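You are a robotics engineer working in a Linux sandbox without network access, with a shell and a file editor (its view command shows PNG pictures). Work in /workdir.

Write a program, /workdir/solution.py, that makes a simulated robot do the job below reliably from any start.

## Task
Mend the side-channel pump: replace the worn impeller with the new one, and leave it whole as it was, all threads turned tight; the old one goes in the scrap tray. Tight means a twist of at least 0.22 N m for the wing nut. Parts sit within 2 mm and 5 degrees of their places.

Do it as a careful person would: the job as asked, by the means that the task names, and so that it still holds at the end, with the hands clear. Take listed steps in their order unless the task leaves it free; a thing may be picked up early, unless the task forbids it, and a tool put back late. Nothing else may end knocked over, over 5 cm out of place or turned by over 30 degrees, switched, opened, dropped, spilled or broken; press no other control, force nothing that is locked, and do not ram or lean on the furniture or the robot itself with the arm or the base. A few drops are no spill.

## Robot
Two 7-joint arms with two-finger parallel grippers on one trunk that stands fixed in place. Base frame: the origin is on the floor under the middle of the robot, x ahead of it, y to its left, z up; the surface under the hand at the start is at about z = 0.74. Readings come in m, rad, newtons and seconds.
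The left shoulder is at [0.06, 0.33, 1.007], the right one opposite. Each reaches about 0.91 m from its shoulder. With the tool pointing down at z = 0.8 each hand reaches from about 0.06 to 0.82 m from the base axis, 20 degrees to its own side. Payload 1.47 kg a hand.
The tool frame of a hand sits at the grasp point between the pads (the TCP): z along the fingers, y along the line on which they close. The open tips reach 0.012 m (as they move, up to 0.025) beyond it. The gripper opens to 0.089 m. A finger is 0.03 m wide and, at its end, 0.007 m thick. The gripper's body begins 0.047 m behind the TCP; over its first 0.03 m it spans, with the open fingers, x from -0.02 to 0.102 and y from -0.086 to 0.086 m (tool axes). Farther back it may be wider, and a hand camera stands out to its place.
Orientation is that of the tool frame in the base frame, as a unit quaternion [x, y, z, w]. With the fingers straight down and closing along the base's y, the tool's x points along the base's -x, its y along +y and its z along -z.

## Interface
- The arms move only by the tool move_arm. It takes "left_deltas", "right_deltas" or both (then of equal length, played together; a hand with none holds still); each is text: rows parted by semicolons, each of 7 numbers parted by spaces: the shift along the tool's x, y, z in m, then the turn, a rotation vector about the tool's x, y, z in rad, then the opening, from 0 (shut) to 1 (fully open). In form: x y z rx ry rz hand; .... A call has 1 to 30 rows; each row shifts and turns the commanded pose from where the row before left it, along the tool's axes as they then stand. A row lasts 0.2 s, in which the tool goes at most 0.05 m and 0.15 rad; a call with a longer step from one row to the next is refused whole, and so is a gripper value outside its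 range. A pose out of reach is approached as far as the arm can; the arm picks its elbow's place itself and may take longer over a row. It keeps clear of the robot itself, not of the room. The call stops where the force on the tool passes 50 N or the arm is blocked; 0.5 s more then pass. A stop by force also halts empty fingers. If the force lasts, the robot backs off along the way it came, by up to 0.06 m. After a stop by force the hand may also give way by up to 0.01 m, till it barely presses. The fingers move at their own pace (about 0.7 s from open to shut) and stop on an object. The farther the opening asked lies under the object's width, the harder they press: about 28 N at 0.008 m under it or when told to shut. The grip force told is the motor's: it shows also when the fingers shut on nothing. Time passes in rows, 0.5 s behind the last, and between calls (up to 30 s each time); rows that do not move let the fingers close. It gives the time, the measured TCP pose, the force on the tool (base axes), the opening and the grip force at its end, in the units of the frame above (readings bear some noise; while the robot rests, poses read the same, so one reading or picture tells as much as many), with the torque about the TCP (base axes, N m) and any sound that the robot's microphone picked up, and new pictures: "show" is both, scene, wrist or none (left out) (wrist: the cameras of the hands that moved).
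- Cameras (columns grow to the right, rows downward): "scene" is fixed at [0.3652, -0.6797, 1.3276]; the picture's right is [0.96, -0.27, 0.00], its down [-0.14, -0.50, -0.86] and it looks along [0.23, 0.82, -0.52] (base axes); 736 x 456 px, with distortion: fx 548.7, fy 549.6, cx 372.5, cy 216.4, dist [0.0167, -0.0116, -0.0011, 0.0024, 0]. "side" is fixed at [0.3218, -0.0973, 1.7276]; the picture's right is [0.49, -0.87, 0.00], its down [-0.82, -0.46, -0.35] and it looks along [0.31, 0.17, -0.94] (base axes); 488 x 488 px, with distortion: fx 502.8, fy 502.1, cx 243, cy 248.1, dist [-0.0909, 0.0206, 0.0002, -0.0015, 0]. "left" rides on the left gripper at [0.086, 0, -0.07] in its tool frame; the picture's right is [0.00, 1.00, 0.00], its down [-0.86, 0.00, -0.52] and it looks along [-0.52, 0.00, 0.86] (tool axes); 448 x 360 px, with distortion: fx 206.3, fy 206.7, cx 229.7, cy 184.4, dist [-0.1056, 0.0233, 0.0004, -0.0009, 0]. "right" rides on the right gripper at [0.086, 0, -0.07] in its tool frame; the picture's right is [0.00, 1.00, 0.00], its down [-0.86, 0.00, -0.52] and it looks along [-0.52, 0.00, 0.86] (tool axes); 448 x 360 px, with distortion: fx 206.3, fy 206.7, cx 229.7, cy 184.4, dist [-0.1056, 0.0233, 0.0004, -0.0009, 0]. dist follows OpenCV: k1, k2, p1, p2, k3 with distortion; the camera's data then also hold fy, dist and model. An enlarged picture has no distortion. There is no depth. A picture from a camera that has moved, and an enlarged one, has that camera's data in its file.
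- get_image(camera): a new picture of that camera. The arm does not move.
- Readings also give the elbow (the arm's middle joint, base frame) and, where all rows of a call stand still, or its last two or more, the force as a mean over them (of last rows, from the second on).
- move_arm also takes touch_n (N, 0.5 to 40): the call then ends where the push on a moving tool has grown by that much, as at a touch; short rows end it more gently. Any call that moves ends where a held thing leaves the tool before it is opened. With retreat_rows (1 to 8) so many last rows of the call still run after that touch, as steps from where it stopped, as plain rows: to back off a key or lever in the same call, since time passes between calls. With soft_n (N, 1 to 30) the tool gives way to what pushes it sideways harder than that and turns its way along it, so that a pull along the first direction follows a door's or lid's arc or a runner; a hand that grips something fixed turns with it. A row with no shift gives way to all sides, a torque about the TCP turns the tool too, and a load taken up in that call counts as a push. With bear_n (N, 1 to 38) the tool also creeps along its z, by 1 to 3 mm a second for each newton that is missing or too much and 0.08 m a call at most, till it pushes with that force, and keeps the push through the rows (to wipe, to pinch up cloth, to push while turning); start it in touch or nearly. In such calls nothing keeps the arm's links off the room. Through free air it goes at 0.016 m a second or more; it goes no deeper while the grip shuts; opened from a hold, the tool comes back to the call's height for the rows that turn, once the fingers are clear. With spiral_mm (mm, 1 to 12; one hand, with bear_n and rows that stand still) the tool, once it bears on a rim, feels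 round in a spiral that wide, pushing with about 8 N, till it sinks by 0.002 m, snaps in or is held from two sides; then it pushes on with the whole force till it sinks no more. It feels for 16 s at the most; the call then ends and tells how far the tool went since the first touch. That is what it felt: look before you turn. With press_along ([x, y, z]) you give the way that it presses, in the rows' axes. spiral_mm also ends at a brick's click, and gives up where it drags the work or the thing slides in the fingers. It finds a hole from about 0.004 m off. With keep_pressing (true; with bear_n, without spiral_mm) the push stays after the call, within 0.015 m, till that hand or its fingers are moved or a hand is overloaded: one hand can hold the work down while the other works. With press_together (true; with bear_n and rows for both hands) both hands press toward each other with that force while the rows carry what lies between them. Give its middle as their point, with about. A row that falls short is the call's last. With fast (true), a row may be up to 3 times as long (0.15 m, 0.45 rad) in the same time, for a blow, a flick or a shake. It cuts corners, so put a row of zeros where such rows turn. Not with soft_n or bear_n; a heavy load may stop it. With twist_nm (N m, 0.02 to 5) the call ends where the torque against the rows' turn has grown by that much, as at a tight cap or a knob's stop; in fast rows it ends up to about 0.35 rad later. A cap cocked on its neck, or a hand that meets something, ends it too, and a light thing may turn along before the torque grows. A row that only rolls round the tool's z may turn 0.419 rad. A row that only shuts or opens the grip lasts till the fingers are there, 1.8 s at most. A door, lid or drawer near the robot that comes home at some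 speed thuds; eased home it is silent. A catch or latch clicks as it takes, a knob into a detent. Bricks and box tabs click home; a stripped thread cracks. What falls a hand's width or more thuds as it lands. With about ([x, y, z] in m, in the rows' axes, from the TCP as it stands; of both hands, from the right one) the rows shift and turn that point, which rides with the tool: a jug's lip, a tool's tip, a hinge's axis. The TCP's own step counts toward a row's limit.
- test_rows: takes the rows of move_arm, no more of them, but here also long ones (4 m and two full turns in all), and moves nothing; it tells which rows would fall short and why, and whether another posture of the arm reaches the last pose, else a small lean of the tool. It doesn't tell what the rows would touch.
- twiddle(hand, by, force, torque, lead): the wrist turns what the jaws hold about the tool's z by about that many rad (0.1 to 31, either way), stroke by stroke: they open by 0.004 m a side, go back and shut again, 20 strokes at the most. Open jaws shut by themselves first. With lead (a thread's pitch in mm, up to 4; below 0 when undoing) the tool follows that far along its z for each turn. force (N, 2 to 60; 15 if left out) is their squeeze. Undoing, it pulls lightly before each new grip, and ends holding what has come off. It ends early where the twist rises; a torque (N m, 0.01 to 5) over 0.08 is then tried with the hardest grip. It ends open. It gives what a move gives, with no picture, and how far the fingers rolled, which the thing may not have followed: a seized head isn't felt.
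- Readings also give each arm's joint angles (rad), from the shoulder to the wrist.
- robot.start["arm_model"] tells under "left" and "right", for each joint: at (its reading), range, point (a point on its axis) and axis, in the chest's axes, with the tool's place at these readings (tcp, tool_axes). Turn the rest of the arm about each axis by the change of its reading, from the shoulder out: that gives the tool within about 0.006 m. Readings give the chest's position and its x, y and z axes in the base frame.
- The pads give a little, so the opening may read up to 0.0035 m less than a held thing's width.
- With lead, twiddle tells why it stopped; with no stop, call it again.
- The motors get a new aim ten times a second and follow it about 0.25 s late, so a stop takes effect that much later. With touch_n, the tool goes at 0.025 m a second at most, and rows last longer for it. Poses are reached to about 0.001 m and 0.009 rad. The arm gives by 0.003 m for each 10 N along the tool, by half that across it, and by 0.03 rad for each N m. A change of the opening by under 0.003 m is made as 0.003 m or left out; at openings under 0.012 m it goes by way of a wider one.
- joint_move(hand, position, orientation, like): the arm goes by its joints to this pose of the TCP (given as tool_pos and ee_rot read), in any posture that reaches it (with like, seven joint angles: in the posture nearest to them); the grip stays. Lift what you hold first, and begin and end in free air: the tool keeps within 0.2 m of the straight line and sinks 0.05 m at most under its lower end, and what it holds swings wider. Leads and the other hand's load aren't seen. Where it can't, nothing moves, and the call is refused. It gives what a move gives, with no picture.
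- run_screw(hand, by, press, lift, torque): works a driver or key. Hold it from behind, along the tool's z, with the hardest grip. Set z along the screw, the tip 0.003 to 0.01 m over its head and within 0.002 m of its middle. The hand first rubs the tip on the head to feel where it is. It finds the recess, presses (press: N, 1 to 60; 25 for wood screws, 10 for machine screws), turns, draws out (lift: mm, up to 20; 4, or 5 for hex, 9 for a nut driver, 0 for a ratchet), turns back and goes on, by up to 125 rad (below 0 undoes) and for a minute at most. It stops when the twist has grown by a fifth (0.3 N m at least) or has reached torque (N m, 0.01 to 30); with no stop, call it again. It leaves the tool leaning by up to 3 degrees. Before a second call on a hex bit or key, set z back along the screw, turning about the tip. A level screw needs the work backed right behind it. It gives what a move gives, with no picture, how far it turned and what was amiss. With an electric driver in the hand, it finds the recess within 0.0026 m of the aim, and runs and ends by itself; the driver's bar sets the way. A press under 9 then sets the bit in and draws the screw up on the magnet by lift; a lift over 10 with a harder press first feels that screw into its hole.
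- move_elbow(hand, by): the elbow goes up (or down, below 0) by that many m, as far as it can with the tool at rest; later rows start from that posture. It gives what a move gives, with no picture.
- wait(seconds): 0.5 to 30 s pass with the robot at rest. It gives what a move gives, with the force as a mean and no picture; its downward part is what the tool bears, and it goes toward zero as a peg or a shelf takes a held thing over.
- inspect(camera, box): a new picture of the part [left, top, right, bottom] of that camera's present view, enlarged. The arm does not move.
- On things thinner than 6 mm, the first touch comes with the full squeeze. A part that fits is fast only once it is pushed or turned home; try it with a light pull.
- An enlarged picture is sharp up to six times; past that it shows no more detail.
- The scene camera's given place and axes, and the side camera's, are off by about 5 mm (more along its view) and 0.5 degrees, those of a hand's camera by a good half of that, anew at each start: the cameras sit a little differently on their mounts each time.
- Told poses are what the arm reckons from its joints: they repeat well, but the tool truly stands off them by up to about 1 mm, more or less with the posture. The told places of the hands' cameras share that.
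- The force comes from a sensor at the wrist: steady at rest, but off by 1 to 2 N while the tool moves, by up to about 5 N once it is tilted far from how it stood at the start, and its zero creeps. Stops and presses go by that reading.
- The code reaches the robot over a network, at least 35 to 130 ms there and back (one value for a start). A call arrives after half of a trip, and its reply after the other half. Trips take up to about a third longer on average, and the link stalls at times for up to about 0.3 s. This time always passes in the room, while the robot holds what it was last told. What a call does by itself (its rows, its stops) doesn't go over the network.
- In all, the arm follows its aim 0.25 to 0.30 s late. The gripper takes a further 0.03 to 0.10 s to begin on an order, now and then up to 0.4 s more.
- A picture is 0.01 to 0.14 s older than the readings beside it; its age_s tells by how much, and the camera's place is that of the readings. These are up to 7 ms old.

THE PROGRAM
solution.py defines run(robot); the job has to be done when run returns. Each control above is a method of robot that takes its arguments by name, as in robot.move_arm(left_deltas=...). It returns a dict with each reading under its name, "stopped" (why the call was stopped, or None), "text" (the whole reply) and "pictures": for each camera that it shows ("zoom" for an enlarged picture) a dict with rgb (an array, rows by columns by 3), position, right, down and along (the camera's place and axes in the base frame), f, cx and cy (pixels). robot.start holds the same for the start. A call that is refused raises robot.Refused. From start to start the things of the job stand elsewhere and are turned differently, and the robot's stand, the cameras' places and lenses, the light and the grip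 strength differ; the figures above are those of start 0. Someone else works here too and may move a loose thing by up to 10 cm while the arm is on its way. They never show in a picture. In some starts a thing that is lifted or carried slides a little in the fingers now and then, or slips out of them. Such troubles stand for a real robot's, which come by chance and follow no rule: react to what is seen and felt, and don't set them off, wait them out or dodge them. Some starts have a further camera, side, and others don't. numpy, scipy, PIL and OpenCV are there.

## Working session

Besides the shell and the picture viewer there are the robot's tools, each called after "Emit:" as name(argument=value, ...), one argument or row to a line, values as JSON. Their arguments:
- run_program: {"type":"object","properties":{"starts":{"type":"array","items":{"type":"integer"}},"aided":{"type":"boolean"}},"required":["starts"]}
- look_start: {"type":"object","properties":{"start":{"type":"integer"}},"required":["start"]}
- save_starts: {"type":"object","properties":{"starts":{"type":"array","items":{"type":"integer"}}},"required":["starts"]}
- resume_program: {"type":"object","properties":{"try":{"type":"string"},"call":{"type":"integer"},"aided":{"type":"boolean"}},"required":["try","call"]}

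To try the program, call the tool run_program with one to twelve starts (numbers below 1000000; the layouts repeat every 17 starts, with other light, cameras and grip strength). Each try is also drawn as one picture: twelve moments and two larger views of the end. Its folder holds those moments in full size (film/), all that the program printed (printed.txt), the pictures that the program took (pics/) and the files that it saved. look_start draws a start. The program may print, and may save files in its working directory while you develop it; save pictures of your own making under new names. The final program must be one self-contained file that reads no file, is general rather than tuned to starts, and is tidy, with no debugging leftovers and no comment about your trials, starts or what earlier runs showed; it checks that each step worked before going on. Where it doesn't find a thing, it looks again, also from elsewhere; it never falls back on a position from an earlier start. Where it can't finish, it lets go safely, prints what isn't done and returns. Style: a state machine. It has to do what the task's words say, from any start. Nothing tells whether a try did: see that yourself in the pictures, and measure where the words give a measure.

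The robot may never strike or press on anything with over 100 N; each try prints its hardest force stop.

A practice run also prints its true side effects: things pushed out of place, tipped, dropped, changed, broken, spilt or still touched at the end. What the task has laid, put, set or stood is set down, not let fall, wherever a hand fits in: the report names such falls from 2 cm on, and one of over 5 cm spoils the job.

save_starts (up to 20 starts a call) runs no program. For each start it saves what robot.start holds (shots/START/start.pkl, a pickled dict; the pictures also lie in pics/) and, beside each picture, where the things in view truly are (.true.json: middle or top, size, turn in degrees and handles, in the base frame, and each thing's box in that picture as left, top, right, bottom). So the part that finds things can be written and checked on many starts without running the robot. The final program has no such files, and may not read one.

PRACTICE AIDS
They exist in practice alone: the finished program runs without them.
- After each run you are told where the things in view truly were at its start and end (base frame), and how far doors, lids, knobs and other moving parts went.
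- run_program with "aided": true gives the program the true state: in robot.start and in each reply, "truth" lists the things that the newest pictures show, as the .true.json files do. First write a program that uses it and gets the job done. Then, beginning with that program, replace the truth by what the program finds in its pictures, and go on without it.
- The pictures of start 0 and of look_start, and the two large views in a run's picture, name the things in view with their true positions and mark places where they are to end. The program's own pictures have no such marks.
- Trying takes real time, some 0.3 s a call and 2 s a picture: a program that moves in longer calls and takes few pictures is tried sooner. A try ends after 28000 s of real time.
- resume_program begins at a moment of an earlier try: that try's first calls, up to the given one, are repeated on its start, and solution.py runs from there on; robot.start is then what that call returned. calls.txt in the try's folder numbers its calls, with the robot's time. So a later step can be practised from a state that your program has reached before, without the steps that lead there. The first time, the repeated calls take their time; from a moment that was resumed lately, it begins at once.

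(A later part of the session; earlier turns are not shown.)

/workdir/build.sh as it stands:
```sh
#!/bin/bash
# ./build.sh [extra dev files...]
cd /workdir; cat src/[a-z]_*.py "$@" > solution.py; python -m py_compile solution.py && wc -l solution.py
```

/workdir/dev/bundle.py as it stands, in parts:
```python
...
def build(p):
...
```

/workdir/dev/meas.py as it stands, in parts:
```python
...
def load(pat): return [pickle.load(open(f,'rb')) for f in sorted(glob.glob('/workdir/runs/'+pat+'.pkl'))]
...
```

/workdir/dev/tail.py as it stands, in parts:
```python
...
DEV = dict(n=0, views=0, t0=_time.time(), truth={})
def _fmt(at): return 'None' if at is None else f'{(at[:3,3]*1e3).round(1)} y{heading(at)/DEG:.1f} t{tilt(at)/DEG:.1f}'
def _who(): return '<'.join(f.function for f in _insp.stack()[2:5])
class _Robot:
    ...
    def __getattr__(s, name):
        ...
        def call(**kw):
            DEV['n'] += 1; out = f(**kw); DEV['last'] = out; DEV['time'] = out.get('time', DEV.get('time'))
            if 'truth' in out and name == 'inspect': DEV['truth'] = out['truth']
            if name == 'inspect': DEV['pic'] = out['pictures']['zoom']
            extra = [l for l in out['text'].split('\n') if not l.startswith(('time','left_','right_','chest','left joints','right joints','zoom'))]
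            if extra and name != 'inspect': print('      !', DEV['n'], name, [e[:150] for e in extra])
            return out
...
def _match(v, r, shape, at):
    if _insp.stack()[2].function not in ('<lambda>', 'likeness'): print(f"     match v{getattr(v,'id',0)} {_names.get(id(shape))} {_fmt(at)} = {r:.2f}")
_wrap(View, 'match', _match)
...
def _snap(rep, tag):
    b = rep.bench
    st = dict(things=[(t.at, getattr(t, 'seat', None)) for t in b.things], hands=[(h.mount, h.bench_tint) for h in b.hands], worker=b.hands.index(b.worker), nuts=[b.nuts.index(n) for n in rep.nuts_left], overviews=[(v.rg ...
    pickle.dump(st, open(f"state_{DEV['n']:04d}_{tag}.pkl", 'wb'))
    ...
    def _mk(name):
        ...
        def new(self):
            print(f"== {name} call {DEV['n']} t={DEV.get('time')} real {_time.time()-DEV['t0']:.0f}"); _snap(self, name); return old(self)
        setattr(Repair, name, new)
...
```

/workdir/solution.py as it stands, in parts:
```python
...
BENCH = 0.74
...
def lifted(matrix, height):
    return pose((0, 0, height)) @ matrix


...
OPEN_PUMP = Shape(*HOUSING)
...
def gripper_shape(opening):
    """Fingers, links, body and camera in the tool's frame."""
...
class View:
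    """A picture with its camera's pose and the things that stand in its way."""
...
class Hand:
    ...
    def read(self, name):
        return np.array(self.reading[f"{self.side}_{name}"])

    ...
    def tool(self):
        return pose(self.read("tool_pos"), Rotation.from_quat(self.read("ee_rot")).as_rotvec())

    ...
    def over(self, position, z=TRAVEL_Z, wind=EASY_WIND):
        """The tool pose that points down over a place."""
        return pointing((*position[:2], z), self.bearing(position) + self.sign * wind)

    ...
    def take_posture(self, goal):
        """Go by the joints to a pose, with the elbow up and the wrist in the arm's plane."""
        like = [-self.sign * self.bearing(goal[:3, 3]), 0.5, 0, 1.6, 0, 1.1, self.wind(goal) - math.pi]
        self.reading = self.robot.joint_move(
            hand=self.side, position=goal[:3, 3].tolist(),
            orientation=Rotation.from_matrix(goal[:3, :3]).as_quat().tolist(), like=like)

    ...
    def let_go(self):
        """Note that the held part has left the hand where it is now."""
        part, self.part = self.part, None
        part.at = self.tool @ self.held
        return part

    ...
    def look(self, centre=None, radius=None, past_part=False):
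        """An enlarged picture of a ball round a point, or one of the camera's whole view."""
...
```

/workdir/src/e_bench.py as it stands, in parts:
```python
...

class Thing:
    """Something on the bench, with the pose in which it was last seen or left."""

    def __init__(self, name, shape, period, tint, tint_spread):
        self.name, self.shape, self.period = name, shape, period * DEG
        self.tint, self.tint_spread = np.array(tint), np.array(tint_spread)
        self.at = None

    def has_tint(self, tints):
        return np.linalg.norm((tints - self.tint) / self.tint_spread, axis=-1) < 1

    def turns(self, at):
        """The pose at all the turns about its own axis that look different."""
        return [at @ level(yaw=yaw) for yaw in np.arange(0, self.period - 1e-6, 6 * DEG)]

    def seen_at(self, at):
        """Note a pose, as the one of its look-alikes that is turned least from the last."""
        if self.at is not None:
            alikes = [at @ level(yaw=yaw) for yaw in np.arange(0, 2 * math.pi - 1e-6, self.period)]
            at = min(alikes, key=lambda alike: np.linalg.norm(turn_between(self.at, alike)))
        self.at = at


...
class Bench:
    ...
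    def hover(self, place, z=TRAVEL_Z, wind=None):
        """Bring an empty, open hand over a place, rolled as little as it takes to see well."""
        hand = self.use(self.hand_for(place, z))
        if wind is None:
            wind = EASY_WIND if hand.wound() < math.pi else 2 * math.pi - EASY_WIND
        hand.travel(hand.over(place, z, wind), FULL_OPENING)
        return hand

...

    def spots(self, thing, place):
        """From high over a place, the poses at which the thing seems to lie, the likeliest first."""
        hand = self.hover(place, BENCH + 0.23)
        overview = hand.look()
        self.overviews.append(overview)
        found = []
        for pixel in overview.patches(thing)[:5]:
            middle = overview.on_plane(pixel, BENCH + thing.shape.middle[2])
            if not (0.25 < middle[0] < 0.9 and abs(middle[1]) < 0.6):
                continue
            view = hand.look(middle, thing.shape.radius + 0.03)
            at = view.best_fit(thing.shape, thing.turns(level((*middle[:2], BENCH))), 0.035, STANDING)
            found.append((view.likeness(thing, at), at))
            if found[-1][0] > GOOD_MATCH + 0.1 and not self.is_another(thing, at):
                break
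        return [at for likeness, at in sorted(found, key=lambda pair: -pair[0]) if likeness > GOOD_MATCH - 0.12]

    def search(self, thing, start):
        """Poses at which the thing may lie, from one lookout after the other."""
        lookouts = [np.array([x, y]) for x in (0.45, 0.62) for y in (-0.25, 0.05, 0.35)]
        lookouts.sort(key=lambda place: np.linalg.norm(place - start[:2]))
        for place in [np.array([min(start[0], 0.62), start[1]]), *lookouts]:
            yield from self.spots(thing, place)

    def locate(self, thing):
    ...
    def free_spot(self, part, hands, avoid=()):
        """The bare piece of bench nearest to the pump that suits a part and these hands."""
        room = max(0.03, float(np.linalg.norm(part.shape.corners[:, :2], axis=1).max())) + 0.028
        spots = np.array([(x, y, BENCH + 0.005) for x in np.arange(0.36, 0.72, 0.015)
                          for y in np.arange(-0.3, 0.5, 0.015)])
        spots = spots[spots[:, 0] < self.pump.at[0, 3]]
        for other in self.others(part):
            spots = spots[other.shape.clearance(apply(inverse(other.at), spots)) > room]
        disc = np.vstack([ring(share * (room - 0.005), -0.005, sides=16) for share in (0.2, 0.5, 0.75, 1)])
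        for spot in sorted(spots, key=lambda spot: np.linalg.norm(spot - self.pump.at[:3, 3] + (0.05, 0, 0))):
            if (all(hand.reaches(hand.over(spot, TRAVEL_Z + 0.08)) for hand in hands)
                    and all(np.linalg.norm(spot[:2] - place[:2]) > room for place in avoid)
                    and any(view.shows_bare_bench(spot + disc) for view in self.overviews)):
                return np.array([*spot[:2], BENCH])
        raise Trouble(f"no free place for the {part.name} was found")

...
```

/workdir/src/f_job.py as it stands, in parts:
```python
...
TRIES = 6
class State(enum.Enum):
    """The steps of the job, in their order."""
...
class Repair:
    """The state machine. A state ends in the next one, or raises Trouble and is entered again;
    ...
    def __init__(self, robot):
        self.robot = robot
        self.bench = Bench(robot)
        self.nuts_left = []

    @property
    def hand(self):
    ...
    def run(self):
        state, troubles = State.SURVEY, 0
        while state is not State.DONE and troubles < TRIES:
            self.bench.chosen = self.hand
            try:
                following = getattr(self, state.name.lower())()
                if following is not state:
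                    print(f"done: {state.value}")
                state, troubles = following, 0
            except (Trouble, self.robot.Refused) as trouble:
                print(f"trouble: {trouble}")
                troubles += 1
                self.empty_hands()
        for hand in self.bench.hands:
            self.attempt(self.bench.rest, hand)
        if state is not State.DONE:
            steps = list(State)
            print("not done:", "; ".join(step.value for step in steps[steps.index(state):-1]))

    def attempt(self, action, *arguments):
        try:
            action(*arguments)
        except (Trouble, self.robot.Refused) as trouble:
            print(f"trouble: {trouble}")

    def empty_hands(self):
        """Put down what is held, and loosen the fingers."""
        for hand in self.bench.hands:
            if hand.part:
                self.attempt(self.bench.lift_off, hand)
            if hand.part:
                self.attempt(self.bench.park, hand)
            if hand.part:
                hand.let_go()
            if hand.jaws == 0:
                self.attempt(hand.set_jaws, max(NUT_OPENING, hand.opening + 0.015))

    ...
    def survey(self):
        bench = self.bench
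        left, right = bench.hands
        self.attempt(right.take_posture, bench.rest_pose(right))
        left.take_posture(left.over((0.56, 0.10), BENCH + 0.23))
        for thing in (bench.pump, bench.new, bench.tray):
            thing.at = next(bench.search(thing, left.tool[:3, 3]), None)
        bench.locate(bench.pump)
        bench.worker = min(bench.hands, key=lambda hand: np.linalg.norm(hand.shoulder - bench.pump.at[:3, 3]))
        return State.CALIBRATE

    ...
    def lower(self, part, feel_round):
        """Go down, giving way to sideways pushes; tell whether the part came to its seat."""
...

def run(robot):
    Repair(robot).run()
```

View /workdir/tmp/o.png

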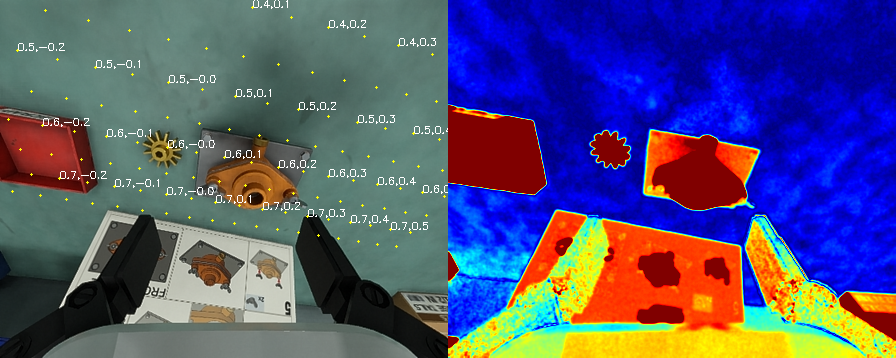

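```bash
cd /workdir && python - <<'E'
s=open('src/e_bench.py').read()
s=s.replace('''    def spots(self, thing, place):
        """From high over a place, the poses at which the thing seems to lie, the likeliest first."""
        hand = self.hover(place, BENCH + 0.23)
        overview = hand.look()
        self.overviews.append(overview)
        found = []
''','''    def overlook(self, place):
        """Take a wide picture from high over a place; returns the hand that took it."""
        hand = self.hover(place, LOOKOUT_Z)
        self.overviews.append(hand.look())
        return hand

    def spots(self, thing, hand):
        """The poses at which the last wide picture seems to show the thing, the likeliest first."""
        overview, found = self.overviews[-1], []
''')
s=s.replace('''        lookouts = [np.array([x, y]) for x in (0.45, 0.62) for y in (-0.25, 0.05, 0.35)]
        lookouts.sort(key=lambda place: np.linalg.norm(place - start[:2]))
        for place in [np.array([min(start[0], 0.62), start[1]]), *lookouts]:
            yield from self.spots(thing, place)
''','''        lookouts = sorted(LOOKOUTS, key=lambda place: np.linalg.norm(place - start[:2]))
        for place in [np.array([min(start[0], 0.62), start[1]]), *lookouts]:
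            yield from self.spots(thing, self.overlook(place))
''')
s=s.replace('''class Thing:
''','''LOOKOUT_Z = BENCH + 0.23
LOOKOUTS = np.array([(0.56, 0.10), (0.46, -0.05), (0.46, 0.32), (0.62, 0.32), (0.46, -0.25), (0.62, -0.22)])


class Thing:
''',1)
s=s.replace('''        spots = np.array([(x, y, BENCH + 0.005) for x in np.arange(0.36, 0.72, 0.015)''','''        spots = np.array([(x, y, BENCH + 0.005) for x in np.arange(0.33, 0.72, 0.015)''')
open('src/e_bench.py','w').write(s)
s=open('src/f_job.py').read()
s=s.replace('''        left.take_posture(left.over((0.56, 0.10), BENCH + 0.23))
        for thing in (bench.pump, bench.new, bench.tray):
            thing.at = next(bench.search(thing, left.tool[:3, 3]), None)
''','''        left.take_posture(left.over(LOOKOUTS[0], LOOKOUT_Z))
        for place in LOOKOUTS[:3]:
            hand = bench.overlook(place)
            for thing in (bench.pump, bench.new, bench.tray):
                if thing.at is None:
                    thing.at = next(iter(bench.spots(thing, hand)), None)
''')
s=s.replace('''            if hand.part:
                hand.let_go()
''','''            if hand.part:
                self.attempt(hand.move, lifted(hand.tool, BENCH - hand.tool[2, 3]), 0.01, touch_n=4)
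            if hand.part:
                hand.let_go()
''')
s=s.replace('''    def attempt(self, action, *arguments):
        try:
            action(*arguments)''','''    def attempt(self, action, *arguments, **options):
        try:
            action(*arguments, **options)''')
open('src/f_job.py','w').write(s)

s=open('dev/tail.py').read()
s=s.replace('''def _who(): return '<'.join(f.function for f in _insp.stack()[2:5])''','''import sys as _sys
def _who():
    f = _sys._getframe(2); out = []
    while f and len(out) < 3:
        if f.f_code.co_name not in ('new', 'move', '<lambda>', 'attempt', '<genexpr>'): out.append(f.f_code.co_name)
        f = f.f_back
    return '<'.join(out[:2])''')
s=s.replace("_insp.stack()[2].function","_sys._getframe(2).f_code.co_name")
s=s.replace("overviews=[(v.rgb, v.told, v.focal, v.centre, v.camera, v.tint, v.screens[0][1]) for v in b.overviews[:3]])","overviews=[v.id for v in b.overviews], pump_open=b.pump.shape is OPEN_PUMP, state=tag, n=DEV['n'], views=DEV['views'])")
s=s.replace('''def run(robot):
    Repair(_Robot(robot)).run(); print''','''RESUME = globals().get('RESUME')
def _resume(r):
    st, views = pickle.loads(RESUME)
    start = r.r.wait(seconds=0.5); start['pictures'] = {s: r.r.get_image(camera=s)['pictures'][s] for s in ('left', 'right')}
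    r.start = start; rep = Repair(r); b = rep.bench; DEV['n'] = st['n'] + 3; DEV['views'] = st['views']
    for t, (at, seat) in zip(b.things, st['things']):
        t.at = at
        if isinstance(t, Part): t.seat = seat
    for h, (m, bt) in zip(b.hands, st['hands']): h.mount, h.bench_tint, h.jaws = m, bt, h.opening
    b.worker = b.hands[st['worker']]; rep.nuts_left = [b.nuts[i] for i in st['nuts']]
    if st.get('pump_open', True): b.pump.shape = OPEN_PUMP
    for i, p in views.items():
        T = np.eye(4); T[:3,:3] = p['R']; T[:3,3] = p['tcp']
        v = View(p, p['mount'], [(gripper_shape(round(p['w'], 3)), T)], p['bench']); v.id = i; b.overviews.append(v); pickle.dump(p, open(f'v{i:03d}.pkl', 'wb'))
    rep.state = State[st['state'].upper()]
    return rep
def run(robot):
    r = _Robot(robot); rep = _resume(r) if RESUME else Repair(r)
    rep.run(); print''')
s=s.replace('''print(f"== {name} call''','''
            if name == globals().get('STOP_AT'): return State.DONE
            print(f"== {name} call''')
s=s.replace("            \n            if name ==","            if name ==")
open('dev/tail.py','w').write(s)
s=open('src/f_job.py').read()
s=s.replace('''        state, troubles = State.SURVEY, 0
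        while state is not State.DONE and troubles < TRIES:
            self.bench.chosen = self.hand
            try:
                following = getattr(self, state.name.lower())()
                if following is not state:
                    print(f"done: {state.value}")
                state, troubles = following, 0
''','''        troubles = 0
        while self.state is not State.DONE and troubles < TRIES:
            self.bench.chosen = self.hand
            try:
                following = getattr(self, self.state.name.lower())()
                if following is not self.state:
                    print(f"done: {self.state.value}")
                self.state, troubles = following, 0
''').replace('''        if state is not State.DONE:
            steps = list(State)
            print("not done:", "; ".join(step.value for step in steps[steps.index(state):-1]))''','''        if self.state is not State.DONE:
            steps = list(State)
            print("not done:", "; ".join(step.value for step in steps[steps.index(self.state):-1]))''').replace('''        self.nuts_left = []

''','''        self.state = State.SURVEY
        self.nuts_left = []

''')
open('src/f_job.py','w').write(s)
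E
cat > dev/res.py <<'E'
# python dev/res.py runs/NNN_startS CALL [stop_state] -> builds solution.py resuming from that snapshot
import sys,glob,pickle,os,subprocess
d,n=sys.argv[1],int(sys.argv[2])
f=sorted(glob.glob(f'{d}/state_{n:04d}_*.pkl'),key=os.path.getmtime)[-1]; st=pickle.load(open(f,'rb'))
ids=st['overviews'] if st['overviews'] and isinstance(st['overviews'][0],int) else [1]
views={i:pickle.load(open(f'{d}/v{i:03d}.pkl','rb')) for i in ids}
open('tmp/resume.py','w').write(f'\nRESUME = {pickle.dumps((st,views))!r}\n'+(f'STOP_AT = {sys.argv[3]!r}\n' if len(sys.argv)>3 else ''))
print(f); subprocess.run(['./build.sh','tmp/resume.py','dev/tail.py'])
E
sed -n '/_mk(name)/,/_mk(_s/p' dev/tail.py; ./build.sh dev/tail.py
```

```text
    def _mk(name):
        old = getattr(Repair, name)
        def new(self):
            if name == globals().get('STOP_AT'): return State.DONE
            print(f"== {name} call {DEV['n']} t={DEV.get('time')} real {_time.time()-DEV['t0']:.0f}"); _snap(self, name); return old(self)
        setattr(Repair, name, new)
    _mk(_s.name.lower())
1439 solution.py
```

Emit:
run_program(
  starts=[10,0],
  aided=true,
)

```text
start 10: the program ran to its end; ended at 608 s after 337 calls; force stops 0; side effects: none; picture: runs/014_start10/film.png
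truly, at the start (base frame, m): new impeller middle [0.603, -0.005, 0.754], turned -163.0 degrees; port plate middle [0.62, 0.15, 0.793], turned -90.0 degrees; pump cover middle [0.62, 0.15, 0.808], turned -90.0 degrees; wing nut middle [0.62, 0.212, 0.818], turned -90.0 degrees; wing nut middle [0.62, 0.088, 0.818], turned -90.0 degrees; worn impeller middle [0.62, 0.15, 0.784], turned -90.0 degrees; scrap tray top [0.64, -0.2, 0.744], turned 90.0 degrees; scrap tray middle [0.64, -0.2, 0.757], turned -90.0 degrees
truly, at the end (base frame, m): new impeller middle [0.62, 0.15, 0.784], turned -149.0 degrees; port plate middle [0.62, 0.15, 0.793], turned -90.0 degrees; pump cover middle [0.62, 0.15, 0.808], turned -90.0 degrees; wing nut middle [0.62, 0.212, 0.818], turned 137.0 degrees; wing nut middle [0.62, 0.088, 0.818], turned 130.0 degrees; worn impeller middle [0.639, -0.203, 0.758], turned -143.0 degrees; scrap tray top [0.64, -0.2, 0.744], turned 90.0 degrees; scrap tray middle [0.64, -0.2, 0.757], turned -90.0 degrees
] u134.7 l0.3 F[-0.44  0.15  0.28] Tz0.01 w46.4 
    #297 552.5 l travel<hover n1 p[620.1 212.7 876.7] u134.7 l0.2 F[-0.2 -0.3  0.4] Tz0.01 w46.4 
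    #298 555.7 l travel<hover n13 p[620.1 212.9 876.9] u34.7 l0.1 F[ 0.  -0.2  0.4] Tz0.01 w88.8 
   view 38 #299 left see_on_stud<run_nut_on j[ 2.37 -1.2  -1.59  1.65 -1.2   1.52 -1.88]
     match v38 NUT_SHAPE [620.3 213.1 807.3] y141.3 t0.0 = 0.85
done: screw the wing nuts on
== tighten call 299 t=555.7 real 760
    #300 557.1 l travel<tighten_nut n3 p[621.2  89.  876.3] u34.8 l0.4 F[ 0.5  0.2 -0.1] Tz0.01 w88.8 
    #301 562.1 l reach_for<tighten_nut n15 p[621.1  89.5 875.8] u340.9 l0.3 F[-0.2 -0.3  0.3] Tz0.01 w46.8 
      ! 302 move_arm ['left hand out of reach, approached as far as the arm can: row 2 (row 2: joint 1, 7 at its end (1 is at the shoulder); short by 0.008 m and 0.017 rad)']
    #302 563.8 l reach_for<tighten_nut n2 p[619.8  90.8 855.3] u340.7 l0.3 F[-0.2 -0.1  0.4] Tz0.01 w47.2 
     twist 1 0.020
    #304 566.5 l tighten_nut<with_each_nut n2 p[619.8  89.5 846.2] u340.9 l0.9 F[ 0.  -1.1  1.4] Tz0.01 w4.0 
    #305 568.1 l tighten_nut<with_each_nut n5 p[620.1  88.8 846.6] u323.3 l0.3 F[-0.4  1.7  1.5] Tz0.96 w11.6 
     twist 2 0.885
     twist 8 0.865
    #316 579.8 l set_jaws<tighten_nut n1 p[619.3  87.8 846.1] u321.6 l0.2 F[-0.11  0.11  0.58] Tz0.01 w47.2 
a wing nut is tight at 0.84 N m
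== tighten call 316 t=579.8 real 807
    #317 580.6 l travel<tighten_nut n1 p[619.8  87.9 877.3] u321.6 l0.2 F[ 0.  -0.1  0.3] Tz0.02 w47.2 
    #318 581.8 l travel<tighten_nut n3 p[620.7 211.8 876.5] u321.3 l0.0 F[ 0.1 -0.9  0.6] Tz0.02 w47.2 
    #319 582.8 l reach_for<tighten_nut n2 p[620.8 213.  876.4] u333.2 l0.1 F[-0.3 -0.1  0.3] Tz0.0 w47.2 
    #320 584.0 l reach_for<tighten_nut n3 p[620.1 212.7 844.7] u333.2 l0.1 F[-0.2 -0.2  0.4] Tz0.01 w47.2 
     twist 1 0.010
    #322 586.6 l tighten_nut<with_each_nut n2 p[619.5 213.4 844.5] u333.0 l0.4 F[-1.1 -1.1  0.6] Tz-0.03 w4.0 
    #323 588.2 l tighten_nut<with_each_nut n5 p[620.2 212.8 845. ] u314.8 l0.3 F[-0.2 -2.9  0.4] Tz1.04 w13.7 
     twist 2 0.910
     twist 8 0.883
    #334 599.8 l set_jaws<tighten_nut n1 p[620.  213.8 845. ] u312.8 l0.2 F[-0.17 -0.83  0.36] Tz0.02 w47.2 
a wing nut is tight at 0.87 N m
done: tighten the wing nuts
    #335 600.5 l travel<rest n1 p[620.  214.5 877.3] u312.8 l0.3 F[-0.1 -0.4  0.2] Tz0.0 w47.2 
    #337 608.3 l travel<rest n32 p[ 421.1  358.7 1012.3] u35.1 l0.2 F[ 0.  -0.2  0.4] Tz0.0 w47.2 
END 337 608.3 real 862

start 0: the program ran to its end; ended at 574 s after 366 calls; force stops 3, the hardest at 64 N; side effects: none; picture: runs/014_start0/film.png
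truly, at the start (base frame, m): new impeller middle [0.596, -0.044, 0.754], turned -140.0 degrees; port plate middle [0.62, 0.15, 0.793], turned -90.0 degrees; pump cover middle [0.62, 0.15, 0.808], turned -90.0 degrees; wing nut middle [0.62, 0.212, 0.818], turned -90.0 degrees; wing nut middle [0.62, 0.088, 0.818], turned -90.0 degrees; worn impeller middle [0.62, 0.15, 0.784], turned -90.0 degrees; scrap tray top [0.64, -0.2, 0.744], turned 90.0 degrees; scrap tray middle [0.64, -0.2, 0.757], turned -90.0 degrees
truly, at the end (base frame, m): new impeller middle [0.62, 0.15, 0.784], turned -87.0 degrees; port plate middle [0.619, 0.151, 0.793], turned -90.0 degrees; pump cover middle [0.62, 0.151, 0.808], turned -90.0 degrees; wing nut middle [0.495, 0.059, 0.75], turned 101.0 degrees; wing nut middle [0.62, 0.088, 0.818], turned 109.0 degrees; worn impeller middle [0.64, -0.197, 0.758], turned -153.0 degrees; scrap tray top [0.64, -0.2, 0.744], turned 90.0 degrees; scrap tray middle [0.64, -0.2, 0.757], turned -90.0 degrees
m 0.24 share 0.00 tint [ 0.91 -0.87]) [([0.495, 0.059, 0.75], 101.0, 0), ([0.62, 0.088, 0.818], 109.0, 0)]
   view 76 #358 right spots<search j[ 0.13  0.34  0.08  1.59 -0.03  1.21 -2.52]
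     match v76 NUT_SHAPE [ 701.4 -475.1  740. ] y2.1 t0.0 = 0.03
     like v76 wing nut [ 701.4 -475.1  740. ] y2.1 t0.0 = 0.00 (m 0.03 share 0.00 tint [-0.03  0.  ]) [([0.495, 0.059, 0.75], 101.0, 0), ([0.62, 0.088, 0.818], 109.0, 0)]
   view 77 #359 right spots<search j[ 0.13  0.34  0.08  1.59 -0.03  1.21 -2.52]
     match v77 NUT_SHAPE [682.6  78.6 740. ] y78.5 t0.0 = 0.28
     like v77 wing nut [682.6  78.6 740. ] y78.5 t0.0 = 0.28 (m 0.28 share 0.95 tint [0.23 0.08]) [([0.495, 0.059, 0.75], 101.0, 0), ([0.62, 0.088, 0.818], 109.0, 0)]
      ! 360 move_arm ['stops so far: 3, the hardest at 64 N']
    #360 571.7 r travel<hover n4 p[ 459.9 -249.8  969.7] u35.0 l0.0 F[0.2 0.9 0. ] Tz-0.01 w88.4 
   view 78 #361 right overlook<search j[ 0.11 -0.2   0.08  2.25  0.02  1.1  -2.54]
   view 79 #362 right spots<search j[ 0.11 -0.2   0.08  2.25  0.02  1.1  -2.54]
     match v79 NUT_SHAPE [567.8  65.2 740. ] y112.1 t0.0 = 0.28
     like v79 wing nut [567.8  65.2 740. ] y112.1 t0.0 = 0.28 (m 0.28 share 0.76 tint [0.3  0.01]) [([0.495, 0.059, 0.75], 101.0, 0), ([0.62, 0.088, 0.818], 109.0, 0)]
   view 80 #363 right spots<search j[ 0.11 -0.2   0.08  2.25  0.02  1.1  -2.54]
     match v80 NUT_SHAPE [804.   75.8 740. ] y2.4 t0.0 = 0.23
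     like v80 wing nut [804.   75.8 740. ] y2.4 t0.0 = 0.00 (m 0.23 share 0.26 tint [ 0.51 -0.6 ]) [([0.495, 0.059, 0.75], 101.0, 0), ([0.62, 0.088, 0.818], 109.0, 0)]
   view 81 #364 right spots<search j[ 0.11 -0.2   0.08  2.25  0.02  1.1  -2.54]
     match v81 NUT_SHAPE [ 717.9 -172.6  740. ] y108.0 t0.0 = 0.00
     like v81 wing nut [ 717.9 -172.6  740. ] y108.0 t0.0 = 0.00 (m 0.00 share 0.00 tint 0) [([0.495, 0.059, 0.75], 101.0, 0), ([0.62, 0.088, 0.818], 109.0, 0)]
   view 82 #365 right spots<search j[ 0.11 -0.2   0.08  2.25  0.02  1.1  -2.54]
     match v82 NUT_SHAPE [ 543.  -507.1  740. ] y16.3 t0.0 = 0.02
     like v82 wing nut [ 543.  -507.1  740. ] y16.3 t0.0 = 0.00 (m 0.02 share 0.00 tint [-0.03  0.01]) [([0.495, 0.059, 0.75], 101.0, 0), ([0.62, 0.088, 0.818], 109.0, 0)]
trouble: the wing nut wasn't found
      ! 366 move_arm ['stops so far: 3, the hardest at 64 N']
    #366 574.0 r travel<rest n3 p[ 419.3 -359.8 1010.5] u35.1 l0.1 F[ 0.5  1.5 -0.4] Tz-0.01 w88.4 
not done: screw the wing nuts on; tighten the wing nuts
END 366 574.0 real 835
```

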